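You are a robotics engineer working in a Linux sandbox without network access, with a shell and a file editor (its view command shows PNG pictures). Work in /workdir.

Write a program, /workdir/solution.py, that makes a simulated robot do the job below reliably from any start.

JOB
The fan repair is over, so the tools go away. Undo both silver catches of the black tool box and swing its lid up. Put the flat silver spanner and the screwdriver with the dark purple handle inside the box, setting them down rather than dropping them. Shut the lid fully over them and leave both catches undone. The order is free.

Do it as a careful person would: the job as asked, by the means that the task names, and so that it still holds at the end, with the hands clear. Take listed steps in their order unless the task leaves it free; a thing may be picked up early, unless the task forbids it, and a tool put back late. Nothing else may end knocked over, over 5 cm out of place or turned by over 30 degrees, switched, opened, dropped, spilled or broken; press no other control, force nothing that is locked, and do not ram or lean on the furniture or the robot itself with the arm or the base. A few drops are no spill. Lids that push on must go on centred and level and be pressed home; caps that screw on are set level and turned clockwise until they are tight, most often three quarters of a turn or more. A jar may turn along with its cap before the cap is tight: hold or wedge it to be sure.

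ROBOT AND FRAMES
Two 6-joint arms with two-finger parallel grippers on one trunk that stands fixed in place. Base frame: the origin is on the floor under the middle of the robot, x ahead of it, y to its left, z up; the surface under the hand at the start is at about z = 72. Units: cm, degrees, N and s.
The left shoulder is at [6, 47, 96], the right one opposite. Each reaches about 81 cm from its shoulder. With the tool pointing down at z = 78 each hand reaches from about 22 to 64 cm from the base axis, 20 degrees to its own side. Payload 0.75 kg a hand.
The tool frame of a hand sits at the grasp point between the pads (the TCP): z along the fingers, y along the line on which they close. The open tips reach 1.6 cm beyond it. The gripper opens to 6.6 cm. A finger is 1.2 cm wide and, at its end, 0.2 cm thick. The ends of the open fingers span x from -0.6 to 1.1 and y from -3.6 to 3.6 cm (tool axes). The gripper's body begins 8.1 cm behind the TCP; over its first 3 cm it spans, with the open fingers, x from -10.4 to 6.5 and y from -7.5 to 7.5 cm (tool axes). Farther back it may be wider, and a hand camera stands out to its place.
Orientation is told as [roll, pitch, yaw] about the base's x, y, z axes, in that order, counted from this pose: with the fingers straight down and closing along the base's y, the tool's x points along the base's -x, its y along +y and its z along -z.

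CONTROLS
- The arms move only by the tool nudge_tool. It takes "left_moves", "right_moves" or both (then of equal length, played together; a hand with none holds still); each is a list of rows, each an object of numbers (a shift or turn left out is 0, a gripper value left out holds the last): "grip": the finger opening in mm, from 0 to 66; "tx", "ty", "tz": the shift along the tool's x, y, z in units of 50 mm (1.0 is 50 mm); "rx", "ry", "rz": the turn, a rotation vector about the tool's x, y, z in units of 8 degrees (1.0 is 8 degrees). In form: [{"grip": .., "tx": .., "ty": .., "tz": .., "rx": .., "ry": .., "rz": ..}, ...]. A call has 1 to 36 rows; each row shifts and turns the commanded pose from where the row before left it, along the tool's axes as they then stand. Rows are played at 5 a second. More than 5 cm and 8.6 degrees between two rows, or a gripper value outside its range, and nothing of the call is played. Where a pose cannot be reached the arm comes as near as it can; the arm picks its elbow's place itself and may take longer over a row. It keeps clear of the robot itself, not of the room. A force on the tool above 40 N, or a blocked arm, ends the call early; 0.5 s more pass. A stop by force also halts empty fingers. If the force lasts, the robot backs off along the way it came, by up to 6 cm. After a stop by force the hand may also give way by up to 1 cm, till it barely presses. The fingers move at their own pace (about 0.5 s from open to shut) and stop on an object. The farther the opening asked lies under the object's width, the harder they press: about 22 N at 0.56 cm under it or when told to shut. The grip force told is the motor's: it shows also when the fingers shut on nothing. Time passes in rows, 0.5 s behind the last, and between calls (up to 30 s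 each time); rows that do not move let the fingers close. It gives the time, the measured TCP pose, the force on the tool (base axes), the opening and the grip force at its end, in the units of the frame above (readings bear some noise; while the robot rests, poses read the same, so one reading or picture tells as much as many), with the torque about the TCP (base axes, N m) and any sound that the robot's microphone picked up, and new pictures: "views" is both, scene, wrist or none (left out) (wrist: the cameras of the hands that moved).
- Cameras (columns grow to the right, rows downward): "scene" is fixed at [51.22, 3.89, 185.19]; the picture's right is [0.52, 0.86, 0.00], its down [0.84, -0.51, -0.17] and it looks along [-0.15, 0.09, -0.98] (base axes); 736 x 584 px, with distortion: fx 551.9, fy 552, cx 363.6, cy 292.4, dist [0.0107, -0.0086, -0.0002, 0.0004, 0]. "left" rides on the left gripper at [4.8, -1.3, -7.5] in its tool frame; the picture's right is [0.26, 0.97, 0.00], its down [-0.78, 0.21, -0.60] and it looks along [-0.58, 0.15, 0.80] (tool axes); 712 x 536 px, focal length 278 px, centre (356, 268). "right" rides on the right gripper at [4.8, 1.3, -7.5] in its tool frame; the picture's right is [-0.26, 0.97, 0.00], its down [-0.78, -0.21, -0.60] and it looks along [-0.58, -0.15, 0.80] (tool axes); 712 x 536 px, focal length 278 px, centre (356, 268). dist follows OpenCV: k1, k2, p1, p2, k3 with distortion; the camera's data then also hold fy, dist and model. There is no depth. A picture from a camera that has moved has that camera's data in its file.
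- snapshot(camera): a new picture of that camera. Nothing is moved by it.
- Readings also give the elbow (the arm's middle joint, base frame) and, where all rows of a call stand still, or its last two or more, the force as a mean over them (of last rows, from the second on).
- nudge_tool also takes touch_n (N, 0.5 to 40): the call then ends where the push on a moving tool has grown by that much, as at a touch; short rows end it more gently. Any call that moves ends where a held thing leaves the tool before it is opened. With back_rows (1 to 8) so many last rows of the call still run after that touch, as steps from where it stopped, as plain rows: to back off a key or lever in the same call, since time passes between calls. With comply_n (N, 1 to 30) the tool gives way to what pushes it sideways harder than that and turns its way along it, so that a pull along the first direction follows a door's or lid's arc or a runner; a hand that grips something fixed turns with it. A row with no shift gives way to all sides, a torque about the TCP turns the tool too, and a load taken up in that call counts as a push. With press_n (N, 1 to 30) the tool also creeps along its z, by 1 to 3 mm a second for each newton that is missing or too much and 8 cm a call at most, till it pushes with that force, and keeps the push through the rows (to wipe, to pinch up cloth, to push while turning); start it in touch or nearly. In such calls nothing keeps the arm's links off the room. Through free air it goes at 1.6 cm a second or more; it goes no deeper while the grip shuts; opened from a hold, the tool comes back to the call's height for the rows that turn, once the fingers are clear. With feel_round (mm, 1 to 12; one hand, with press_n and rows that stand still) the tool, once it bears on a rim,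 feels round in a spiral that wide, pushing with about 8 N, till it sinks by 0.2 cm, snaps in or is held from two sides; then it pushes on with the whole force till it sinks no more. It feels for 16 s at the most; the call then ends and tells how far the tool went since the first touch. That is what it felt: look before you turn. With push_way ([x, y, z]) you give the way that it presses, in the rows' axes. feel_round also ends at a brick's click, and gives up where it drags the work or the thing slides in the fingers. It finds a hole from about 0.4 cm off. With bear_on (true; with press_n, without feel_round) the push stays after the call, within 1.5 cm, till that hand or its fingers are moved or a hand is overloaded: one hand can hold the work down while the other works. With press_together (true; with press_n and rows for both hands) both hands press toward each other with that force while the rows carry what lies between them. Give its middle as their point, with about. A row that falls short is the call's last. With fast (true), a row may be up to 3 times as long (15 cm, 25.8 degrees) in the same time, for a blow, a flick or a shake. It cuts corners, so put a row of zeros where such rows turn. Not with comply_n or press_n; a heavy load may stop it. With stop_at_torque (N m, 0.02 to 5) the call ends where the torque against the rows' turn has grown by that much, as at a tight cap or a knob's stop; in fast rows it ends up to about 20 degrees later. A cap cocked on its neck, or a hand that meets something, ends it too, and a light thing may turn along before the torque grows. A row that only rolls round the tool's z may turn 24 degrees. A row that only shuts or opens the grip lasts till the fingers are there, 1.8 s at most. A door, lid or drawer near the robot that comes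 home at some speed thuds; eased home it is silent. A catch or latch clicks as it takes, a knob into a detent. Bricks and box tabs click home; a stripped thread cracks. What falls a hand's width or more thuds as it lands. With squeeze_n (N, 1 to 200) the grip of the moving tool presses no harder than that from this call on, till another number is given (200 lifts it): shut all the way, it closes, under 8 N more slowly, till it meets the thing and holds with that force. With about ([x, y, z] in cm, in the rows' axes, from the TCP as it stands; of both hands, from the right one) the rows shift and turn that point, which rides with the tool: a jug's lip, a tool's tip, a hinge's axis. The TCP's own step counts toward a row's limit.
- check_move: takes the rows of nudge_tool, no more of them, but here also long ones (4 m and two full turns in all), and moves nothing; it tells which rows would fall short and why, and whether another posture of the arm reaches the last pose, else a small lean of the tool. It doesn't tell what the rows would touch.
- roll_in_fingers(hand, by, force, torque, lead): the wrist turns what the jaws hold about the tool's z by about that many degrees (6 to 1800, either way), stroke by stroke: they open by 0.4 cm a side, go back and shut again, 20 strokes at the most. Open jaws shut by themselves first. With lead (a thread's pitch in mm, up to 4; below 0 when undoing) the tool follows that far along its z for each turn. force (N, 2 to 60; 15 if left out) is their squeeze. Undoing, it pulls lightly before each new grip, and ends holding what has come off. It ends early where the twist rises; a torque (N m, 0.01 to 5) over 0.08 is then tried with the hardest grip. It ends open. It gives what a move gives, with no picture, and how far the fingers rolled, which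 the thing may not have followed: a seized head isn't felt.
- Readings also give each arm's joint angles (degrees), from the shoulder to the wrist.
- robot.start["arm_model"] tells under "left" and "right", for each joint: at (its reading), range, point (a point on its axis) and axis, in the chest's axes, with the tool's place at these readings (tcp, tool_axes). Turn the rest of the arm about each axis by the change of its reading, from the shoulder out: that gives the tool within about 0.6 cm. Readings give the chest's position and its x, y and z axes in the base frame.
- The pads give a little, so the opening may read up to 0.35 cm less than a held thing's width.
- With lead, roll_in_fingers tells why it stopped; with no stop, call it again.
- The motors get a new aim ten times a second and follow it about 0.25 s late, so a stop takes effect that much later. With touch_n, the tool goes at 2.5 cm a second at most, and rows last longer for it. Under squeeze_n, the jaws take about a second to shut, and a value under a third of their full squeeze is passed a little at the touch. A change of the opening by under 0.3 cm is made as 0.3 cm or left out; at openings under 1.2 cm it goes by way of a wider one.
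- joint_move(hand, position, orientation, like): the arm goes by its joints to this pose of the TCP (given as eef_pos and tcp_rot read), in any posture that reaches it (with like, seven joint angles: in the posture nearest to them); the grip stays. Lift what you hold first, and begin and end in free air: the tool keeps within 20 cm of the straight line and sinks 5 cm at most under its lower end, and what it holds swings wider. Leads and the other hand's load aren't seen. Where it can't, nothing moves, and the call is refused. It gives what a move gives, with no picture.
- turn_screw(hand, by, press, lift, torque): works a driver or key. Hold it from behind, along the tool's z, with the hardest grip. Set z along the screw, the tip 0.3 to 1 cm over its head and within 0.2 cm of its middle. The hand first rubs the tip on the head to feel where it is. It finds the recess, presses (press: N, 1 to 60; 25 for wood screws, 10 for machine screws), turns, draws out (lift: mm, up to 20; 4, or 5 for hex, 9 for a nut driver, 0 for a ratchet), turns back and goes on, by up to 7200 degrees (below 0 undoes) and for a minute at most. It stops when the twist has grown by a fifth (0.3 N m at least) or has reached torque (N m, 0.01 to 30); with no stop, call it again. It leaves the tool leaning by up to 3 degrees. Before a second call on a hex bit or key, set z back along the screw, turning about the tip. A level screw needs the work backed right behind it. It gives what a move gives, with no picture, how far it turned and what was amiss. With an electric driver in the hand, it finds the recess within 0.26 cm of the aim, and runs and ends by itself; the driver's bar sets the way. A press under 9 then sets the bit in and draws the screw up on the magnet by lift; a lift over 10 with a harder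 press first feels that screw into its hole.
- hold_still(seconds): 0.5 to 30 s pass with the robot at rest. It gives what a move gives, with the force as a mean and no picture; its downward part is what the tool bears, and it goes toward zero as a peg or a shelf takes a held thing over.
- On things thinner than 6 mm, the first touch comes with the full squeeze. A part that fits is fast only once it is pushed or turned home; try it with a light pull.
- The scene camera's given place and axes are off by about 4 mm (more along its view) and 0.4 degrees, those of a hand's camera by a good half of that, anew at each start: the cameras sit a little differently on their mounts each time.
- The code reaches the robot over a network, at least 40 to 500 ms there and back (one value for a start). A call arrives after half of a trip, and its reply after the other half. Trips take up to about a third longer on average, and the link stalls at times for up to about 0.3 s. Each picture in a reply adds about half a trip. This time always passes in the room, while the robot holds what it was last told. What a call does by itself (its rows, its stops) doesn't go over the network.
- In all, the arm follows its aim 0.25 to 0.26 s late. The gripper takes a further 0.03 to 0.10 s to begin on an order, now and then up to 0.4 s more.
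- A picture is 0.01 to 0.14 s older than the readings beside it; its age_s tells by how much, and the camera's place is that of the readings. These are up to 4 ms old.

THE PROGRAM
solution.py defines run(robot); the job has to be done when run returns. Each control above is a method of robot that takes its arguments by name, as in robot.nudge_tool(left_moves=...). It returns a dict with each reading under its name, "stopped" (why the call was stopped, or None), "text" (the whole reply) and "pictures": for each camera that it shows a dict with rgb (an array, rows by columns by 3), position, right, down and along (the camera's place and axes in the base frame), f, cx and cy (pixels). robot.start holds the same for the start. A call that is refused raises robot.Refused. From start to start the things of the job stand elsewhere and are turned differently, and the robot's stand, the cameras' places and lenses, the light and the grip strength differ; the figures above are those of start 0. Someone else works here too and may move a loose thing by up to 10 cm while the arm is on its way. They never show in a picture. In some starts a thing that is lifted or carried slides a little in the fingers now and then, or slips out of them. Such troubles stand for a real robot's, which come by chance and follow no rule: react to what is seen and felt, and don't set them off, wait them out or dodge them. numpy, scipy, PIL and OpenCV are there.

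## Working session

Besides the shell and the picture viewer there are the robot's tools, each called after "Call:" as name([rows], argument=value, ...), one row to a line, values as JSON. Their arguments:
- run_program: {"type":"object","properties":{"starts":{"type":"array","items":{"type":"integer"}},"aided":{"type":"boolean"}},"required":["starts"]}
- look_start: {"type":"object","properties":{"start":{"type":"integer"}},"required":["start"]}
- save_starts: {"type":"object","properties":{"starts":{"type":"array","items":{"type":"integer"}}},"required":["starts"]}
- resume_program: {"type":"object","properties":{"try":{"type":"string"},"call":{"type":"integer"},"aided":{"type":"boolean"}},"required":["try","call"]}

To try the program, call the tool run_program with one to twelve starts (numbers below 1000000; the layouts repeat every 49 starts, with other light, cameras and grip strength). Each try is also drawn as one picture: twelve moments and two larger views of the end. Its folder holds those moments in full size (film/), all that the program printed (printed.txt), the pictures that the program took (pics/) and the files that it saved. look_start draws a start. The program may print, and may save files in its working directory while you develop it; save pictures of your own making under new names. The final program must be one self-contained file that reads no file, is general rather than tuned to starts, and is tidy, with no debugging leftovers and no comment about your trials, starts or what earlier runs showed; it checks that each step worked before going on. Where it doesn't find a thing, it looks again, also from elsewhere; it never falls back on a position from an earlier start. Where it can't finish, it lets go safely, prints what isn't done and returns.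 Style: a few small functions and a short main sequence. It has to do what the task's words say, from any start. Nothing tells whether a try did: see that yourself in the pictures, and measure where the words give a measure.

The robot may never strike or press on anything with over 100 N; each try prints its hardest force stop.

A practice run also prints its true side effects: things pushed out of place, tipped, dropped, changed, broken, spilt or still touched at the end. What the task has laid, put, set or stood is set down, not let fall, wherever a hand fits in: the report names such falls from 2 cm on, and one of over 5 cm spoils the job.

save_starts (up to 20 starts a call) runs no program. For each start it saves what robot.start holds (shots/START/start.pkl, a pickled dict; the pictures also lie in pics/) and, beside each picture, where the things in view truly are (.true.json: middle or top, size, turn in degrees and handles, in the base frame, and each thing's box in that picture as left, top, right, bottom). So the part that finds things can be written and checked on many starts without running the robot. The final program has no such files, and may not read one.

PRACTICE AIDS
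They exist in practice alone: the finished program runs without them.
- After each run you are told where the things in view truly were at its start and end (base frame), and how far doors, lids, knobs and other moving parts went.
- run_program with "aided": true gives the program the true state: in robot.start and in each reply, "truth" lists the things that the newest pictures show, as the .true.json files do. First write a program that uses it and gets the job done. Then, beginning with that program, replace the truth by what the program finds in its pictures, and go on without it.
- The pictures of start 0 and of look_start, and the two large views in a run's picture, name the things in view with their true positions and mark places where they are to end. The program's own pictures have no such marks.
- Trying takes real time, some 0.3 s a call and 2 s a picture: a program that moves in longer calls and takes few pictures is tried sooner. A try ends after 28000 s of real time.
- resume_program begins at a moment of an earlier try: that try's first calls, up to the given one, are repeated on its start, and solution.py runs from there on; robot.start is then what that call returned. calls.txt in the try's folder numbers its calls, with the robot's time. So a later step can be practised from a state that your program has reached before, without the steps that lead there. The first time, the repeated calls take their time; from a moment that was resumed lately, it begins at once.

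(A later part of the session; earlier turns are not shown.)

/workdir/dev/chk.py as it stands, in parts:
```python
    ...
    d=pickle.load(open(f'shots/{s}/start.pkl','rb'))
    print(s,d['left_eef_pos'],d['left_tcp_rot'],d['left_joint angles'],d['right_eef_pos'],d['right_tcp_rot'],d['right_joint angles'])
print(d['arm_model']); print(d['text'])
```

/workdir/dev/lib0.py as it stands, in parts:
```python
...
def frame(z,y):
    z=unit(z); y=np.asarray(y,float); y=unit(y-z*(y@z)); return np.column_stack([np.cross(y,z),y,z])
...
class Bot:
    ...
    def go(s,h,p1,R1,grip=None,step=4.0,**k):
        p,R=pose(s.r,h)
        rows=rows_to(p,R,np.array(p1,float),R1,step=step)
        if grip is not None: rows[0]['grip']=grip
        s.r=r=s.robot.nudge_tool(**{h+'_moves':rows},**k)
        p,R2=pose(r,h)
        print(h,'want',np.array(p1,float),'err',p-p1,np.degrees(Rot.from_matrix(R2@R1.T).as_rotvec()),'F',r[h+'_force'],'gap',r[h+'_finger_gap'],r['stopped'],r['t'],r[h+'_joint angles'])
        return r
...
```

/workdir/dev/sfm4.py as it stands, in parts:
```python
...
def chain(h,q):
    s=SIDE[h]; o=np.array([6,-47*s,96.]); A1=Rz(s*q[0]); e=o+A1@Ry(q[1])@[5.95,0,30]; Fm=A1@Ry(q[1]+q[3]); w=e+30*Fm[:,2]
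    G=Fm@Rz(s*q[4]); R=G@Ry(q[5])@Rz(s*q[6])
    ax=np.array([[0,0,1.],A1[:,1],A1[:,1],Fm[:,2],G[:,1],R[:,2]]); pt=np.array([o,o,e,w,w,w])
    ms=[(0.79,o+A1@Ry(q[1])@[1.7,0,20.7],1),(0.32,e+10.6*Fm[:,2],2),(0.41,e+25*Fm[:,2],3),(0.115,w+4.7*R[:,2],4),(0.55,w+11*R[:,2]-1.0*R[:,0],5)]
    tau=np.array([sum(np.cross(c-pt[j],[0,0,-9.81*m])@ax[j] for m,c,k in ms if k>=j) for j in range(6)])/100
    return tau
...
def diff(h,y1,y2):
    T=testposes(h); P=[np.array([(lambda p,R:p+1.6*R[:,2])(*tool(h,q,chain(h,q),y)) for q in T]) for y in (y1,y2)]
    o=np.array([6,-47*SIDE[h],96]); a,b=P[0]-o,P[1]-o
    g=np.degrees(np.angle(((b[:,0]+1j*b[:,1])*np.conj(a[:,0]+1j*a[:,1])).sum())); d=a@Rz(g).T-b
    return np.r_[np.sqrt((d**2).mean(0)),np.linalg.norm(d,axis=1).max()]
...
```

View /workdir/v/a.png

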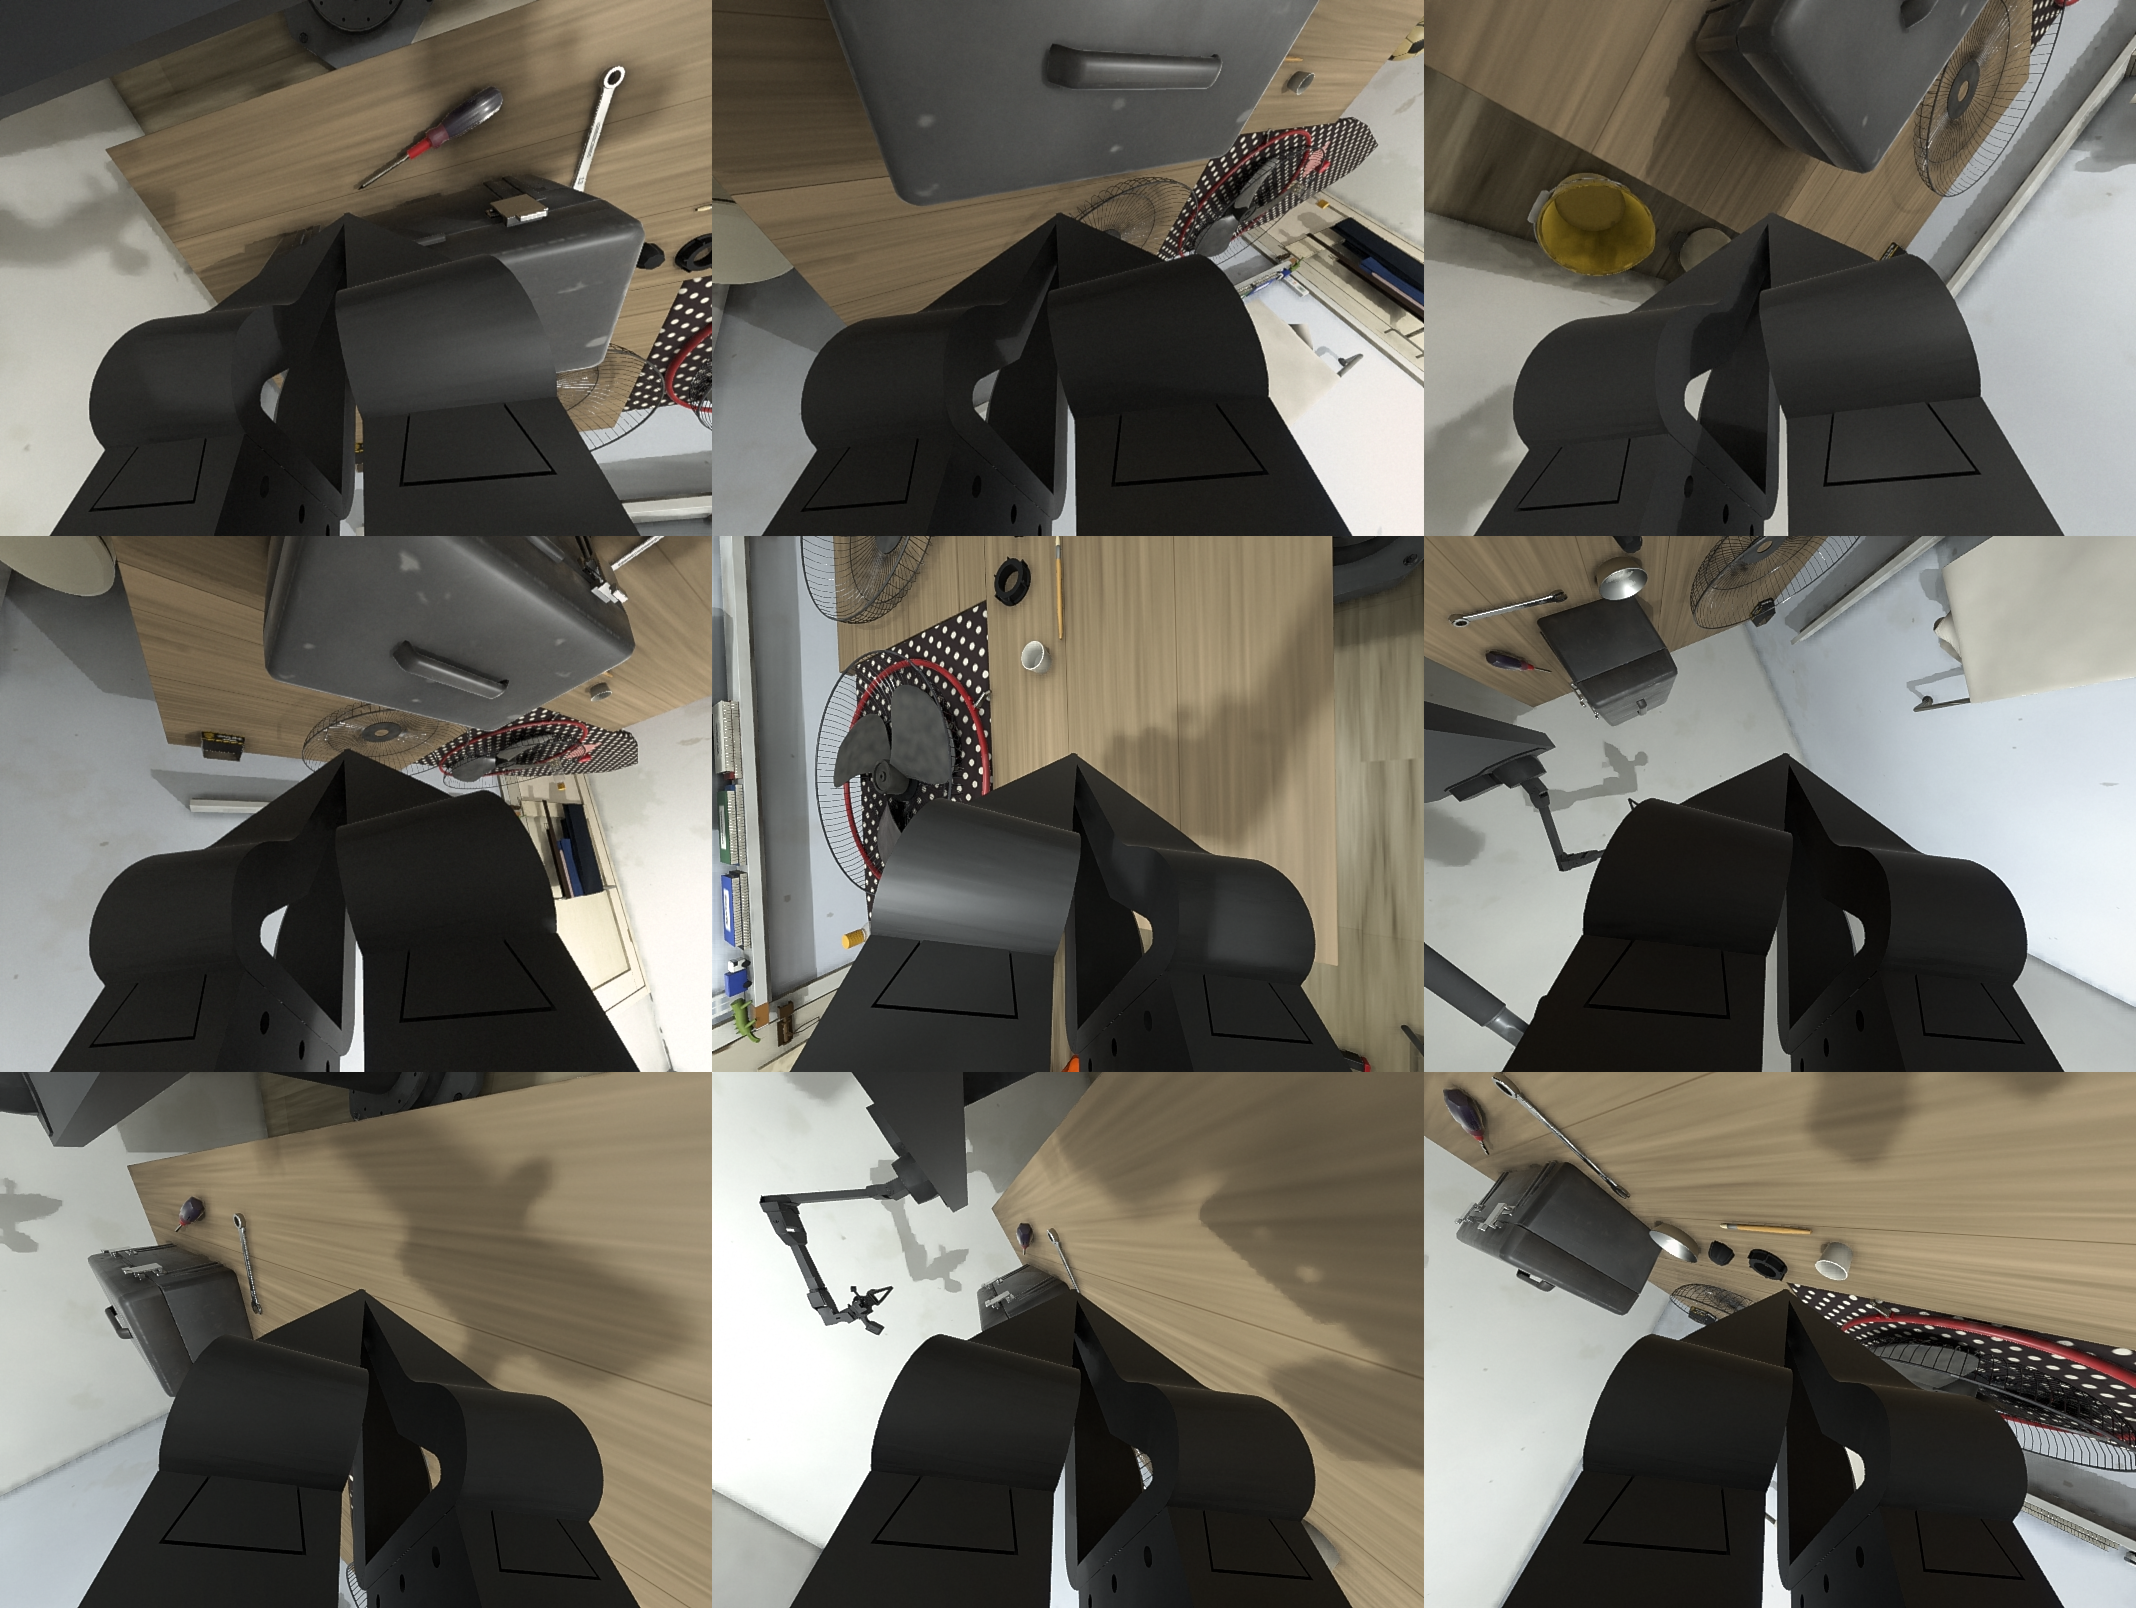

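```bash
mkdir -p /workdir/src; cd /workdir; cat > src/p1.py <<'EOF'
"""Put the spanner and the screwdriver away in the tool box. Units: cm and degrees."""
import cv2
import numpy as np
from scipy.ndimage import map_coordinates
from scipy.spatial.transform import Rotation

X, Y, Z = 0, 1, 2
TABLE = 72.0


class Unfinished(Exception):
    """A step of the job could not be done."""


# ---------------------------------------------------------------- geometry

def shift(x=0.0, y=0.0, z=0.0):
    """Translations as 4x4 matrices; the arguments broadcast."""
    offset = np.stack(np.broadcast_arrays(x, y, z), -1)
    pose = np.tile(np.eye(4), offset.shape[:-1] + (1, 1))
    pose[..., :3, 3] = offset
    return pose


def rot(axis, angle):
    """Rotations about X, Y or Z as 4x4 matrices."""
    i, j = (axis + 1) % 3, (axis + 2) % 3
    pose = np.tile(np.eye(4), np.shape(angle) + (1, 1))
    pose[..., i, i] = pose[..., j, j] = np.cos(np.radians(angle))
    pose[..., j, i] = np.sin(np.radians(angle))
    pose[..., i, j] = -pose[..., j, i]
    return pose


def small_pose(values):
    return shift(*values[:3]) @ rot(X, values[3]) @ rot(Y, values[4]) @ rot(Z, values[5])


def place(pose, points):
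    """Points (n, 3) of a frame, seen from outside it."""
    return np.asarray(points, float) @ np.swapaxes(pose[..., :3, :3], -1, -2) + pose[..., None, :3, 3]


def unit(vectors):
    return vectors / np.linalg.norm(vectors, axis=-1, keepdims=True)


def angle_of(y, x):
    return np.degrees(np.arctan2(y, x))


def wrapped(angle):
    return (angle + 180) % 360 - 180


def grid(*axes):
    """All combinations of the given values, one flat array per axis."""
    return [a.ravel() for a in np.meshgrid(*axes, indexing="ij")]


inverse = np.linalg.inv

# ---------------------------------------------------------------- the arms

LOWEST = np.array([-100, -95, 16, -168, 10, -168])
HIGHEST = np.array([100, 66, 165, 168, 121, 168])
HAND_LENGTH, TIP = 19.97, 1.6


def link_poses(side, q):
    """Frames of the upper arm, the forearm and the tool; side is 1 (right) or -1 (left)."""
    q = np.moveaxis(np.asarray(q, float), -1, 0)
    upper = shift(6, -47 * side, 96) @ rot(Z, side * q[0]) @ rot(Y, q[1])
    fore = upper @ shift(5.95, 0, 30) @ rot(Y, q[2])
    wrist = fore @ shift(z=30) @ rot(Z, side * q[3]) @ rot(Y, q[4]) @ rot(Z, side * q[5])
    return upper, fore, wrist @ shift(z=HAND_LENGTH)


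def joints_for(side, tool):
    """Joint angles that give these tool poses; NaN where there are none."""
    x, y, z = np.moveaxis((tool @ shift(z=-HAND_LENGTH))[..., :3, 3] - [6, -47 * side, 96], -1, 0)
    upper, kink = np.hypot(5.95, 30), angle_of(5.95, 30)
    bend = np.arccos(np.clip((x * x + y * y + z * z - upper ** 2 - 900) / (60 * upper), -1, 1))
    waist, elbow = angle_of(y, x), np.degrees(bend) + kink
    shoulder = angle_of(np.hypot(x, y), z) - angle_of(30 * np.sin(bend), upper + 30 * np.cos(bend)) - kink
    rest = rot(Y, -shoulder - elbow) @ rot(Z, -waist) @ tool
    q = np.stack([side * waist, shoulder, elbow, side * angle_of(rest[..., 1, 2], rest[..., 0, 2]),
                  np.degrees(np.arccos(np.clip(rest[..., 2, 2], -1, 1))),
                  side * angle_of(rest[..., 2, 1], -rest[..., 2, 0])], -1)
    return np.where(((q >= LOWEST) & (q <= HIGHEST)).all(-1, keepdims=True), q, np.nan)


def gravity_load(q):
    """Rough gravity torque on each joint, in N m."""
    _, shoulder, elbow, roll, pitch, _ = np.moveaxis(np.radians(q), -1, 0)
    fore = shoulder + elbow
    hand = np.sin(fore) * np.cos(pitch) + np.cos(fore) * np.cos(roll) * np.sin(pitch)
    at_elbow = 3.3 * np.sin(fore) + 0.65 * hand
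    at_shoulder = at_elbow + 5.7 * np.sin(shoulder) + 1.1 * np.cos(shoulder)
    return at_shoulder[..., None] * np.eye(6)[1] + at_elbow[..., None] * np.eye(6)[2]


def servo_lag(q, way):
    """How far the command leads the joints while they move the given way (-1 to 1)."""
    load = gravity_load(q)
    return way * ([0.15, 0.5, 0.25, 0.25, 0.27, 0.18] + 0.09 * abs(load)) - load * [0, 0.22, 0.13, 0, 0, 0]


class Arm:
    """One arm, moved in true joint angles: reading errors and joint friction are made up for."""

    def __init__(self, robot, hand):
        self.robot, self.hand, self.side = robot, hand, 1 if hand == "right" else -1
        self.errors = np.zeros(14)      # joint offsets (6), sag (2), camera mount (6)
        self.reply, self.heard = robot.start, ""
        self.command, self.way = self.reading, np.zeros(6)
        self.grip = 6.6

    @property
    def reading(self):
        return np.delete(self.reply[self.hand + "_joint angles"], 2)

    @property
    def gap(self):
        return self.reply[self.hand + "_finger_gap"]

    @property
    def joints(self):
        return self.corrected(self.reading, self.errors)

    @property
    def tool(self):
        return link_poses(self.side, self.joints)[2]

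    @staticmethod
    def corrected(reading, errors):
        return reading + errors[:6] + gravity_load(reading) * np.r_[0, errors[6:8], 0, 0, 0]

    def camera_pose(self, reading, errors):
        mount = shift(4.8, 1.3 * self.side, -7.5) @ rot(Z, 90 + 14.83 * self.side) @ rot(X, -36.65)
        return link_poses(self.side, self.corrected(reading, errors))[2] @ small_pose(errors[8:]) @ mount

    def follow(self, path, grips=None, pace=2.5, free=True, **options):
        """Go through joint waypoints, pace cm a row. Tells whether the arm got through."""
        path = np.vstack([self.joints, path])
        grips = np.r_[self.grip, np.broadcast_to(self.grip if grips is None else grips, len(path) - 1)]
        steps = abs(np.diff(path, axis=0)) @ [0.8, 0.8, 0.7, 0.35, 0.45, 0.35]
        along = np.r_[0, np.cumsum(np.maximum(steps, abs(np.diff(grips))) + 1e-6)]
        stops = np.linspace(0, along[-1], int(along[-1] / pace) + 2)
        points = np.stack([np.interp(stops, along, column) for column in np.c_[path, grips].T], -1)
        for first in range(0, len(points) - 1, 32):
            part = points[first:first + 33]
            if not self.play(part, free, **(options if first + 33 >= len(points) else {})):
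                return False
        return True

    def play(self, points, free, **options):
        """One call of the robot; in free air its reply also corrects the tracked command."""
        rows, last = [], link_poses(self.side, self.command)[2]
        for before, point in zip(points, points[1:]):
            q = point[:6]
            self.way = np.clip(self.way + (q - before[:6]) / 0.12, -1, 1)
            self.command = 2 * q - self.corrected(q, self.errors) + servo_lag(q, self.way)
            pose = link_poses(self.side, self.command)[2]
            step, last = inverse(last) @ pose, pose
            turn = Rotation.from_matrix(step[:3, :3]).as_rotvec(degrees=True)
            values = np.r_[step[:3, 3] / 5, turn / 8, np.clip(10 * point[6], 0, 66)]
            rows.append(dict(zip(("tx", "ty", "tz", "rx", "ry", "rz", "grip"), values.tolist())))
        self.grip = points[-1, 6]
        self.reply = self.robot.nudge_tool(**{self.hand + "_moves": rows + [{}] * 2}, **options)
        self.heard += "".join(line for line in self.reply["text"].splitlines() if "heard" in line)
        if self.reply["stopped"]:
            self.command, self.way = self.reading, np.zeros(6)
        elif free:
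            felt = self.reading + servo_lag(self.reading, self.way)
            self.command = self.command + 0.8 * np.clip(felt - self.command, -1.5, 1.5)
        return not self.reply["stopped"]

    def settle(self, q, within=0.12):
        """Home in on a joint pose in free air."""
        goal = link_poses(self.side, q)[2]
        for _ in range(4):
            if np.linalg.norm(place(self.tool, [[0, 0, TIP]]) - place(goal, [[0, 0, TIP]])) < within:
                break
            self.follow([q])


# ---------------------------------------------------------------- keeping clear

def hand_shape(gap):
    """Balls (x, y, z, radius) that cover the hand, in the tool frame."""
    balls = [(0, 0, z, 3.6) for z in (-13, -17, -20)] + [(5, 0, -8, 2.0), (-8, 0, -9.5, 3.2), (-8, 0, -13, 3.2)]
    balls += [(x, y, -9.8, 1.9) for x in (-1.2, 1.2) for y in (-5.8, -3, 0, 3, 5.8)]
    for back, thick, low, high in ((0.15, 0.3, -0.35, 0.85), (1.5, 0.8, -0.9, 1.4), (3.5, 1.8, -1.7, 2.3),
                                   (6, 2.4, -2.6, 3.4), (8, 2.4, -2.6, 3.4)):
        r = thick / 2
        balls += [(x, s * (gap / 2 + r), TIP - back, r) for x in (low + r, high - r) for s in (-1, 1)]
    return np.array(balls)


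def block(frame, low, high):
    """An obstacle: the inverse of its centre's pose, and its half sizes."""
    low, high = np.array(low, float), np.array(high, float)
    return inverse(frame @ shift(*(low + high) / 2)), (high - low) / 2


def distance(blocks, points):
    """Distance of points (..., n, 3) from the nearest obstacle."""
    nearest = np.inf
    for to_block, half in blocks:
        out = abs(place(to_block, points)) - half
        nearest = np.minimum(nearest, np.linalg.norm(np.maximum(out, 0), axis=-1) + np.minimum(out.max(-1), 0))
    return nearest


def clearance(side, q, shape, blocks):
    """Least room between the obstacles and the arm with this hand shape; -9 out of reach."""
    _, fore, tool = link_poses(side, q)
    points = np.concatenate([place(tool, shape[:, :3]), place(fore, [(0, 0, z) for z in range(0, 30, 5)])], -2)
    return np.nan_to_num((distance(blocks, points) - np.r_[shape[:, 3], [3.8] * 6]).min(-1), nan=-9)


ROBOT = [block(np.eye(4), (-30, -60, 78), (18.5, 60, 84.5)), block(np.eye(4), (-25, -8, 78), (-8, 8, 200))]
WALLS = [block(np.eye(4), (-50, -120, 0), (150, -76, 200)), block(np.eye(4), (-50, 85, 0), (150, 120, 200))]


def table_top(height=0.0):
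    return [block(np.eye(4), (-50, -120, 0), (150, 120, TABLE + height))]


def route(arm, goal, shape, blocks, room=3.0):
    """Joint waypoints to the goal that keep the room asked for, or as much as the ends have."""
    start, rng = arm.joints, np.random.default_rng(0)
    at_start, at_goal = clearance(arm.side, [start, goal], shape, blocks)
    share = np.linspace(0, 1, 33)[1:-1]
    needed = np.minimum(room, np.minimum(at_start + 12 * share, at_goal + 12 * (1 - share))) - 0.3
    for spread in (0, 8, 16, 16, 30, 30, 45):
        vias = np.array([2 * start + goal, start + 2 * goal]) / 3
        vias = vias + spread * (rng.normal(size=(150, 1, 6)) + 0.6 * rng.normal(size=(150, 2, 6)))
        vias = np.clip(vias[:150 if spread else 1], LOWEST, HIGHEST)
        ways = np.concatenate([np.tile(start, (len(vias), 1, 1)), vias, np.tile(goal, (len(vias), 1, 1))], 1)
        weights = np.maximum(1 - abs(3 * share[:, None] - np.arange(4)), 0)
        clear = (clearance(arm.side, weights @ ways, shape, blocks) >= needed).all(1)
        if clear.any():
            return ways[clear][np.linalg.norm(np.diff(ways[clear], axis=1), axis=2).sum(1).argmin(), 1:]
    raise Unfinished(f"no free way for the {arm.hand} arm")


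def travel(arm, goal, blocks, grip=None, load=(), **options):
    """Move through free air to a joint pose."""
    shape = np.vstack([hand_shape(arm.gap), hand_shape(arm.gap if grip is None else grip), *load])
    if not arm.follow(route(arm, goal, shape, blocks), grip, **options):
        raise Unfinished(f"the {arm.hand} arm met something on its way")


def park(arm, blocks):
    travel(arm, joints_for(arm.side, shift(30, -47 * arm.side, 116) @ rot(Y, 180)), blocks)


EOF
cat > /tmp/t.py <<'EOF'
import sys; sys.path.insert(0,'/workdir/src'); sys.path.insert(0,'/workdir/dev')
from p1 import *
import pickle
np.set_printoptions(precision=3,suppress=True)
d=pickle.load(open('/workdir/shots/3/start.pkl','rb'))
class R: start=d
for h in('left','right'):
    a=Arm(R,h); print(a.tool, d[h+'_eef_pos'], joints_for(a.side,a.tool),a.reading)
    print(a.camera_pose(a.reading,a.errors)); c=d['pictures'][h]; print(np.c_[c['right'],c['down'],c['along'],c['position']], list(c['along']))
    sys.argv=['x','/workdir/runs/010_start4']
    from sfm4 import chain
    print(gravity_load(a.reading),chain(h,np.array(d[h+'_joint angles'])))
EOF
python /tmp/t.py
```

```text
[[ -1.      0.003  -0.008  26.852]
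 [  0.002   1.      0.011  10.965]
 [  0.008   0.011  -1.    115.624]
 [  0.      0.      0.      1.   ]] [26.87, 10.98, 115.64] [ 59.9  17.7  47.    0.1 116.1  59.8] [ 59.9  17.7  47.    0.1 116.1  59.8]
[[ -0.253   0.781   0.571  22.112]
 [  0.967   0.197   0.16    9.593]
 [  0.013   0.593  -0.805 123.148]
 [  0.      0.      0.      1.   ]]
[[ -0.254   0.781   0.571  22.07 ]
 [  0.967   0.198   0.158   9.71 ]
 [  0.01    0.593  -0.805 123.14 ]] [np.float64(0.5711), np.float64(0.1584), np.float64(-0.8055)]
[0.   5.76 2.97 0.   0.   0.  ] [ 0.    5.63  3.   -0.04  0.02  0.  ]
[[ -1.    -0.    -0.01  25.62]
 [ -0.     1.    -0.01 -13.63]
 [  0.01  -0.01  -1.   115.71]
 [  0.     0.     0.     1.  ]] [25.61, -13.62, 115.72] [ 59.5  10.1  58.    0.1 112.6  59.5] [ 59.5  10.1  58.    0.1 112.6  59.5]
[[  0.26   0.78   0.57  20.88]
 [  0.97  -0.2   -0.16 -12.26]
 [ -0.01   0.59  -0.81 123.24]
 [  0.     0.     0.     1.  ]]
[[  0.26   0.78   0.57  20.9 ]
 [  0.97  -0.2   -0.16 -12.19]
 [ -0.01   0.59  -0.8  123.16]] [np.float64(0.5713), np.float64(-0.1615), np.float64(-0.8047)]
[0.   5.14 3.05 0.   0.   0.  ] [ 0.    5.01  3.08  0.04  0.02 -0.  ]
```

```bash
cd /workdir; cat > src/p2a.py <<'EOF'
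def lookouts(arm, frame, spread, ranges, blocks, room, count=4000):
    """Random clear joint poses whose camera sees spots around the frame's origin past the fingers."""
    rng = np.random.default_rng(1)
    pick = lambda low, high: rng.uniform(low, high, count)
    cameras = (frame @ shift(pick(-1, 1) * spread[0], pick(-1, 1) * spread[1]) @ rot(Z, pick(0, 360))
               @ rot(Y, 180 - 60 * pick(0, 1) ** 0.5) @ shift(z=-pick(*ranges)) @ rot(Z, pick(0, 360)) @ rot(X, -22))
    q = joints_for(arm.side, cameras @ inverse(arm.camera_pose(arm.reading, arm.errors)) @ arm.tool)
    return q[clearance(arm.side, q, hand_shape(6.6), blocks) > room]


def tour(arm, poses, count):
    """A varied choice of the poses, in a short order."""
    scaled = poses / [0.6, 0.8, 1, 1.2, 1, 2.5]
    chosen = [np.linalg.norm(poses - arm.joints, axis=1).argmin()]
    while len(chosen) < count:
        chosen.append(np.linalg.norm(scaled[:, None] - scaled[chosen], axis=2).min(1).argmax())
    order = [chosen.pop(0)]
    while chosen:
        order.append(chosen.pop(np.linalg.norm(poses[chosen] - poses[order[-1]], axis=1).argmin()))
    return poses[order]


EOF
cat > dev/util.py <<'EOF'
import pickle
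np.set_printoptions(precision=2, suppress=True, linewidth=170)
def truth(r): return {x['name']:x for x in r['truth']}
def true_box(th):
    l,r,p=[np.array(th[k]['pivot']) for k in ('left tool box catch','right tool box catch','tool box lid')]
    c=((l+r)/2+p)/2; a=(l-r)[:2]; n=((l+r)/2-p)[:2]
    return np.array([c[0],c[1],np.degrees(np.angle(complex(*n)+complex(*a)*1j))])
EOF
cat > dev/e10.py <<'EOF'
def run(robot):
    arms=[Arm(robot,h) for h in ('left','right')]; log=[]
    b=true_box(truth(robot.start)); box=shift(b[0],b[1])@rot(Z,b[2])
    blocks=ROBOT+WALLS+table_top(12)+[block(box,(-12,-21,72),(12,21,93))]
    for a in arms:
        a.reply=arms[0].reply; park(a,blocks)
    log.append(dict(h='scene',pic=robot.snapshot(camera='scene')['pictures']['scene']))
    for a in arms:
        L=lookouts(a,box@shift(z=89),(6,14),(24,42),blocks,6); print(len(L))
        for q in tour(a,L,12):
            travel(a,q,blocks,views='wrist')
            e=a.tool[:3,3]-link_poses(a.side,q)[2][:3,3]
            print(a.hand,q,'err',a.joints-q,e,a.reply['t'])
            log.append(dict(h=a.hand,q=a.reading,pic=a.reply['pictures'][a.hand]))
        park(a,blocks)
    pickle.dump((b,log),open('log.pkl','wb'))
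EOF
cat src/p1.py src/p2a.py dev/util.py dev/e10.py > solution.py
```

```text
(no output)
```

Call:
run_program(starts=[4,26], aided=true)

```text
start 4: the program ran to its end; ended at 381 s after 63 calls; force stops 0; side effects: none; picture: runs/012_start4/film.png
truly, at the start (base frame, cm): left tool box catch middle [39.6, 6.2, 84.3], turned to 0.0 degrees (shut 0.0, open 100.0); right tool box catch middle [39.6, -16.2, 84.3], turned to 0.0 degrees (shut 0.0, open 100.0); tool box lid middle [50.8, -5.0, 88.7], turned to -0.0 degrees (shut 0.0, open 105.0); spanner middle [39.8, 20.7, 72.4], turned -7.0 degrees; tool box middle [50.9, -5.0, 78.1], turned -90.0 degrees; cross-head screwdriver middle [33.6, -0.7, 73.5], turned -71.0 degrees
truly, at the end (base frame, cm): left tool box catch middle [39.6, 6.2, 84.3], turned to 0.0 degrees (shut 0.0, open 100.0); right tool box catch middle [39.6, -16.2, 84.3], turned to 0.0 degrees (shut 0.0, open 100.0); tool box lid middle [50.8, -5.0, 88.7], turned to -0.0 degrees (shut 0.0, open 105.0); spanner middle [39.8, 20.7, 72.4], turned -7.0 degrees; tool box middle [50.9, -5.0, 78.1], turned -90.0 degrees; cross-head screwdriver middle [33.6, -0.7, 73.5], turned -71.0 degrees
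truly, parts that move: left tool box catch turns from 0 (shut) to 100 (open) degrees: 0 at the start, 0 to 0 on the way, 0 at the end; right tool box catch turns from 0 (shut) to 100 (open) degrees: 0 at the start, 0 to 0 on the way, 0 at the end; tool box lid turns from 0 (shut) to 105 (open) degrees: -0 at the start, -0 to -0 on the way, -0 at the end; right table drawer slides from 0 (shut) to 300 (open) mm: 0 at the start, 0 to 0 on the way, 0 at the end
 [  89.92  -12.14  115.26  -61.93   67.51 -118.61] err [ 0.08  0.64 -0.46  0.03  0.59 -0.09] [ 0.02 -0.12 -0.1 ] 68.7
left [  24.83   50.19   24.6    46.24   79.16 -152.36] err [-0.03  0.11 -0.6  -0.34  0.14  0.26] [0.09 0.08 0.16] 89.4
left [  8.37  61.71  16.18  70.91 106.43 101.75] err [ 0.03 -2.01  4.92 -1.01 -1.13 -2.85] [ 0.   -0.01 -0.55] 102.6
left [ 46.17  42.86  41.22  16.04  53.83 161.39] err [-0.07  0.24 -0.42  0.36  0.57  0.31] [-0.06 -0.   -0.07] 114.5
left [ 86.03  18.9   81.16 -55.8   81.12 159.34] err [-0.03 -0.1   0.04  0.2  -0.02 -0.04] [-0.02  0.04 -0.  ] 126.2
left [ 60.47 -13.57 128.28 -53.91  22.02 132.57] err [-0.27  0.27  0.02 -0.39 -0.42  0.13] [ 0.14 -0.02 -0.12] 137.6
left [ 11.2  -17.91 134.1   79.63  43.51 129.28] err [ 0.1  -0.09 -0.1  -0.03 -0.21 -0.08] [ 0.05 -0.02  0.1 ] 148.1
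left [ 37.39 -35.05 157.74 163.89  16.12   2.74] err [ 0.21  0.05  0.16  1.11  0.08 -0.54] [-0.04  0.01 -0.1 ] 161.1
left [  48.14  -12.39  135.27 -153.57   11.52   14.89] err [-0.04 -0.01 -0.17 -0.23 -0.32  0.11] [ 0.   -0.05  0.04] 177.2
957
right [ 31.18 -21.12  97.61   5.48  79.9   -1.03] err [ 0.02 -0.08 -0.41  0.32  0.5  -0.37] [-0.16  0.05  0.25] 199.6
right [-9.16 20.86 93.57 61.94 89.94 -3.84] err [ 0.06 -0.06  0.13 -0.04 -0.14 -0.16] [-0.03  0.04 -0.04] 209.2
right [-16.08 -33.49 155.93  91.89  56.82  57.02] err [ 0.48 -0.01  0.27  0.71 -0.52 -0.22] [ 0.02  0.08 -0.07] 222.5
right [ 42.02 -14.47 145.17 158.74  18.71 -54.3 ] err [ 0.28 -0.23  0.13  1.46 -0.01 -1.2 ] [-0.06 -0.01  0.11] 236.6
right [   6.22   44.24   21.94   40.59  105.79 -149.1 ] err [ 0.08 -1.04  1.96 -0.19 -0.89 -0.8 ] [-0.09  0.07  0.02] 262.8
right [  85.25   47.55   38.46  -62.24  115.88 -160.91] err [ 0.05 -0.35  0.34  0.34  0.02  0.01] [-0.1  -0.08  0.07] 274.8
right [  86.57  -13.21  111.12  -54.62   66.73 -164.67] err [-0.07 -0.19  0.38  0.02 -0.23 -0.03] [ 0.01 -0.1  -0.12] 287.0
right [  53.1    -7.57  129.06 -150.91   10.15  -93.89] err [ 0.1  -0.03 -0.16  0.31  0.05 -0.61] [-0.01  0.09  0.16] 299.5
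right [ 81.89   6.56  88.55 -41.78  62.05 116.48] err [ 0.01  0.14 -0.05  0.08 -0.05  0.32] [-0.03  0.07 -0.1 ] 318.6
right [ 47.14 -22.87 139.72 -68.75  12.04 153.77] err [ 0.06  0.07 -0.02 -0.05  0.16 -0.27] [ 0.01 -0.01 -0.04] 331.2
right [ 58.7   34.99  19.56 -27.47 103.02 154.18] err [-0.1  -0.69  1.34  0.17 -0.62  0.22] [ 0.03 -0.08 -0.02] 350.1
right [-13.05  54.67  22.89  64.79 110.27 154.09] err [-0.15  4.13 -8.59  1.51  1.83  3.21] [ 0.25 -0.21  0.19] 361.1

start 26: the program crashed; ended at 261 s after 47 calls; force stops 0; side effects: none; picture: runs/012_start26/film.png
truly, at the start (base frame, cm): left tool box catch middle [59.1, -31.1, 84.3], turned to 0.0 degrees (shut 0.0, open 100.0); right tool box catch middle [60.7, -8.7, 84.3], turned to 0.0 degrees (shut 0.0, open 100.0); tool box lid middle [48.7, -19.1, 88.7], turned to -0.0 degrees (shut 0.0, open 105.0); spanner middle [41.3, 23.0, 72.4], turned -147.0 degrees; tool box middle [48.6, -19.1, 78.1], turned 86.0 degrees; cross-head screwdriver middle [26.7, -14.8, 73.5], turned 67.0 degrees
truly, at the end (base frame, cm): left tool box catch middle [59.1, -31.1, 84.3], turned to 0.0 degrees (shut 0.0, open 100.0); right tool box catch middle [60.7, -8.7, 84.3], turned to 0.0 degrees (shut 0.0, open 100.0); tool box lid middle [48.7, -19.1, 88.7], turned to -0.0 degrees (shut 0.0, open 105.0); spanner middle [41.3, 23.0, 72.4], turned -147.0 degrees; tool box middle [48.6, -19.1, 78.1], turned 86.0 degrees; cross-head screwdriver middle [26.7, -14.8, 73.5], turned 67.0 degrees
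truly, parts that move: left tool box catch turns from 0 (shut) to 100 (open) degrees: 0 at the start, 0 to 0 on the way, 0 at the end; right tool box catch turns from 0 (shut) to 100 (open) degrees: 0 at the start, 0 to 0 on the way, 0 at the end; tool box lid turns from 0 (shut) to 105 (open) degrees: -0 at the start, -0 to -0 on the way, -0 at the end
 0.11 -0.15] [-0.02 -0.02  0.36] 120.5
left [ 81.51  17.61 113.73 -99.59  51.37 -86.58] err [-0.11 -0.21  0.07 -0.21 -0.27  0.08] [ 0.03 -0.02  0.12] 133.4
left [  60.08   -0.89  122.68 -162.65   11.07   -9.68] err [-0.08 -0.01  0.02 -0.05 -0.17 -0.02] [ 0.03  0.05 -0.05] 144.2
1335
right [ 23.49  -6.52  85.57  -1.68  92.97 -11.55] err [-0.19 -0.18 -0.47  0.18  0.23 -0.15] [ 0.   -0.06  0.36] 168.1
right [ 77.61  58.22  25.77 -57.42 119.25 -35.14] err [-0.01  0.38 -0.67 -0.08  0.25 -0.36] [-0.01  0.03 -0.05] 185.9
right [  25.83   38.53   23.79   11.93  120.73 -159.74] err [ 0.17 -0.03  0.31 -0.53 -0.23 -0.16] [ 0.04  0.02 -0.14] 198.6
right [ -18.26   23.73   77.1    43.79   90.79 -158.64] err [ 0.06 -0.03  0.   -0.19  0.01  0.04] [-0.03  0.01 -0.03] 209.8
right [ -16.21  -61.25  136.38   30.39   66.87 -139.88] err [-0.19  0.05 -0.08 -0.09 -0.17  0.08] [ 0.07 -0.12  0.06] 223.1
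right [ 40.85 -29.91 139.17  -4.61  18.04 -99.13] err [ 0.35 -0.09 -0.07 -0.59  0.16  0.33] [-0.1   0.1   0.06] 235.4
right [  90.31  -32.05  148.93  -74.28   59.22 -149.81] err [-0.01 -0.15 -0.13  0.28 -0.02  0.11] [-0.02 -0.    0.06] 246.7
right [-79.28 -38.09 156.39  57.26 108.82  10.55] err [ 98.18   4.99  -5.69 -77.56 -25.32 -91.25] [ -5.67  -4.66 -10.17] 260.5
Traceback (most recent call last):
  File "solution.py", line 299, in run
    travel(a,q,blocks,views='wrist')
    ~~~~~~^^^^^^^^^^^^^^^^^^^^^^^^^^
  File "solution.py", line 252, in travel
    if not arm.follow(route(arm, goal, shape, blocks), grip, **options):
           ~~~~~~~~~~^^^^^^^^^^^^^^^^^^^^^^^^^^^^^^^^^^^^^^^^^^^^^^^^^^
  File "solution.py", line 153, in follow
    if not self.play(part, free, **(options if first + 33 >= len(points) else {})):
           ~~~~~~~~~^^^^^^^^^^^^^^^^^^^^^^^^^^^^^^^^^^^^^^^^^^^^^^^^^^^^^^^^^^^^^^
  File "solution.py", line 170, in play
    self.reply = self.robot.nudge_tool(**{self.hand + "_moves": rows + [{}] * 2}, **options)
                 ~~~~~~~~~~~~~~~~~~~~~^^^^^^^^^^^^^^^^^^^^^^^^^^^^^^^^^^^^^^^^^^^^^^^^^^^^^^
Refused: row 1 steps farther than a row can; nothing moved
```

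```bash
cd /workdir; python - <<'EOF'
s=open('src/p1.py').read()
a=s.index("    def follow(self"); b=s.index("    def settle(")
s=s[:a]+'''    def follow(self, path, grips=None, pace=2.5, free=True, **options):
        """Go through joint waypoints, about pace cm a row. Tells whether the arm got through."""
        grips = np.r_[self.grip, np.broadcast_to(self.grip if grips is None else grips, len(path))]
        points = np.c_[np.vstack([self.joints, path]), grips]
        points = resampled(points, abs(np.diff(points, axis=0)).max(1) / 2)
        tools = link_poses(self.side, points[:, :6])[2]
        steps = np.maximum(step_size(inverse(tools[:-1]) @ tools[1:]), abs(np.diff(points, axis=0)).max(1) / 3)
        points = resampled(points, steps / pace)
        for first in range(0, len(points) - 1, 32):
            if not self.play(points[first:first + 33], free, **(options if first + 33 >= len(points) else {})):
                return False
        return True

    def play(self, points, free, **options):
        """One call of the robot; in free air its reply also corrects the tracked command."""
        rows = []
        for before, point in zip(points, points[1:]):
            q = point[:6]
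            self.way = np.clip(self.way + (q - before[:6]) / 0.12, -1, 1)
            goal = link_poses(self.side, 2 * q - self.corrected(q, self.errors) + servo_lag(q, self.way))[2]
            step = inverse(self.command) @ goal
            step = fraction(step, min(1, 3.3 / (step_size(step) + 1e-9)))
            self.command = self.command @ step
            turn = Rotation.from_matrix(step[:3, :3]).as_rotvec(degrees=True)
            values = np.r_[step[:3, 3] / 5, turn / 8, np.clip(10 * point[6], 0, 66)]
            rows.append(dict(zip(("tx", "ty", "tz", "rx", "ry", "rz", "grip"), values.tolist())))
        self.grip = points[-1, 6]
        self.reply = self.robot.nudge_tool(**{self.hand + "_moves": rows + [{}] * 2}, **options)
        self.heard += "".join(line for line in self.reply["text"].splitlines() if "heard" in line)
        if self.reply["stopped"]:
            self.command, self.way = link_poses(self.side, self.reading)[2], np.zeros(6)
            return False
        slip = inverse(self.command) @ link_poses(self.side, self.reading + servo_lag(self.reading, self.way))[2]
        if free:
            self.command = self.command @ fraction(slip, 0.8 * min(1, 1.5 / (step_size(slip) + 1e-9)))
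        return step_size(slip) < 4

'''+s[b:]
s=s.replace('''        self.command, self.way = self.reading, np.zeros(6)
        self.grip''','''        self.command, self.way = self.tool, np.zeros(6)
        self.grip''')
s=s.replace('''def grid(*axes):''','''def step_size(step):
    """Length of a motion in cm, 2.5 degrees of turn counting as 1 cm."""
    turn = np.degrees(np.arccos(np.clip((np.trace(step, axis1=-2, axis2=-1) - 2) / 2, -1, 1)))
    return np.maximum(np.linalg.norm(step[..., :3, 3], axis=-1), turn / 2.5)


def fraction(step, share):
    part = shift(*share * step[:3, 3])
    part[:3, :3] = Rotation.from_rotvec(share * Rotation.from_matrix(step[:3, :3]).as_rotvec()).as_matrix()
    return part


def resampled(points, lengths):
    """Evenly spaced points on a polyline, at most one unit of the given segment lengths apart."""
    along = np.r_[0, np.cumsum(lengths + 1e-6)]
    stops = np.linspace(0, along[-1], int(along[-1]) + 2)
    return np.stack([np.interp(stops, along, column) for column in points.T], -1)


def grid(*axes):''')
s=s.replace('''LOWEST = np.array([-100, -95, 16, -168, 10, -168])
HIGHEST = np.array([100, 66, 165, 168, 121, 168])''','''LOWEST = np.array([-45, -55, 27, -168, 12, -168])
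HIGHEST = np.array([95, 66, 150, 168, 121, 168])''')
open('src/p1.py','w').write(s)
s=open('dev/e10.py').read()
s=s.replace("print(a.hand,q,'err',a.joints-q,e,a.reply['t'])","print(a.hand,q.round(),abs(a.joints-q).max().round(1),e,a.reply['t'])")
open('dev/e10.py','w').write(s)
EOF
cat src/p1.py src/p2a.py dev/util.py dev/e10.py > solution.py; python - <<'EOF'
import glob,sys
import cv2,numpy as np
f=sorted(glob.glob('/workdir/runs/012_start4/pics/*.png'))[4:]
ims=[cv2.resize(cv2.imread(x),None,fx=.45,fy=.45,interpolation=cv2.INTER_AREA) for x in f]
cv2.imwrite('/workdir/v/a.png',np.vstack([np.hstack(ims[i:i+6]) for i in (0,6,12,18)]))
EOF
```

```text
(no output)
```

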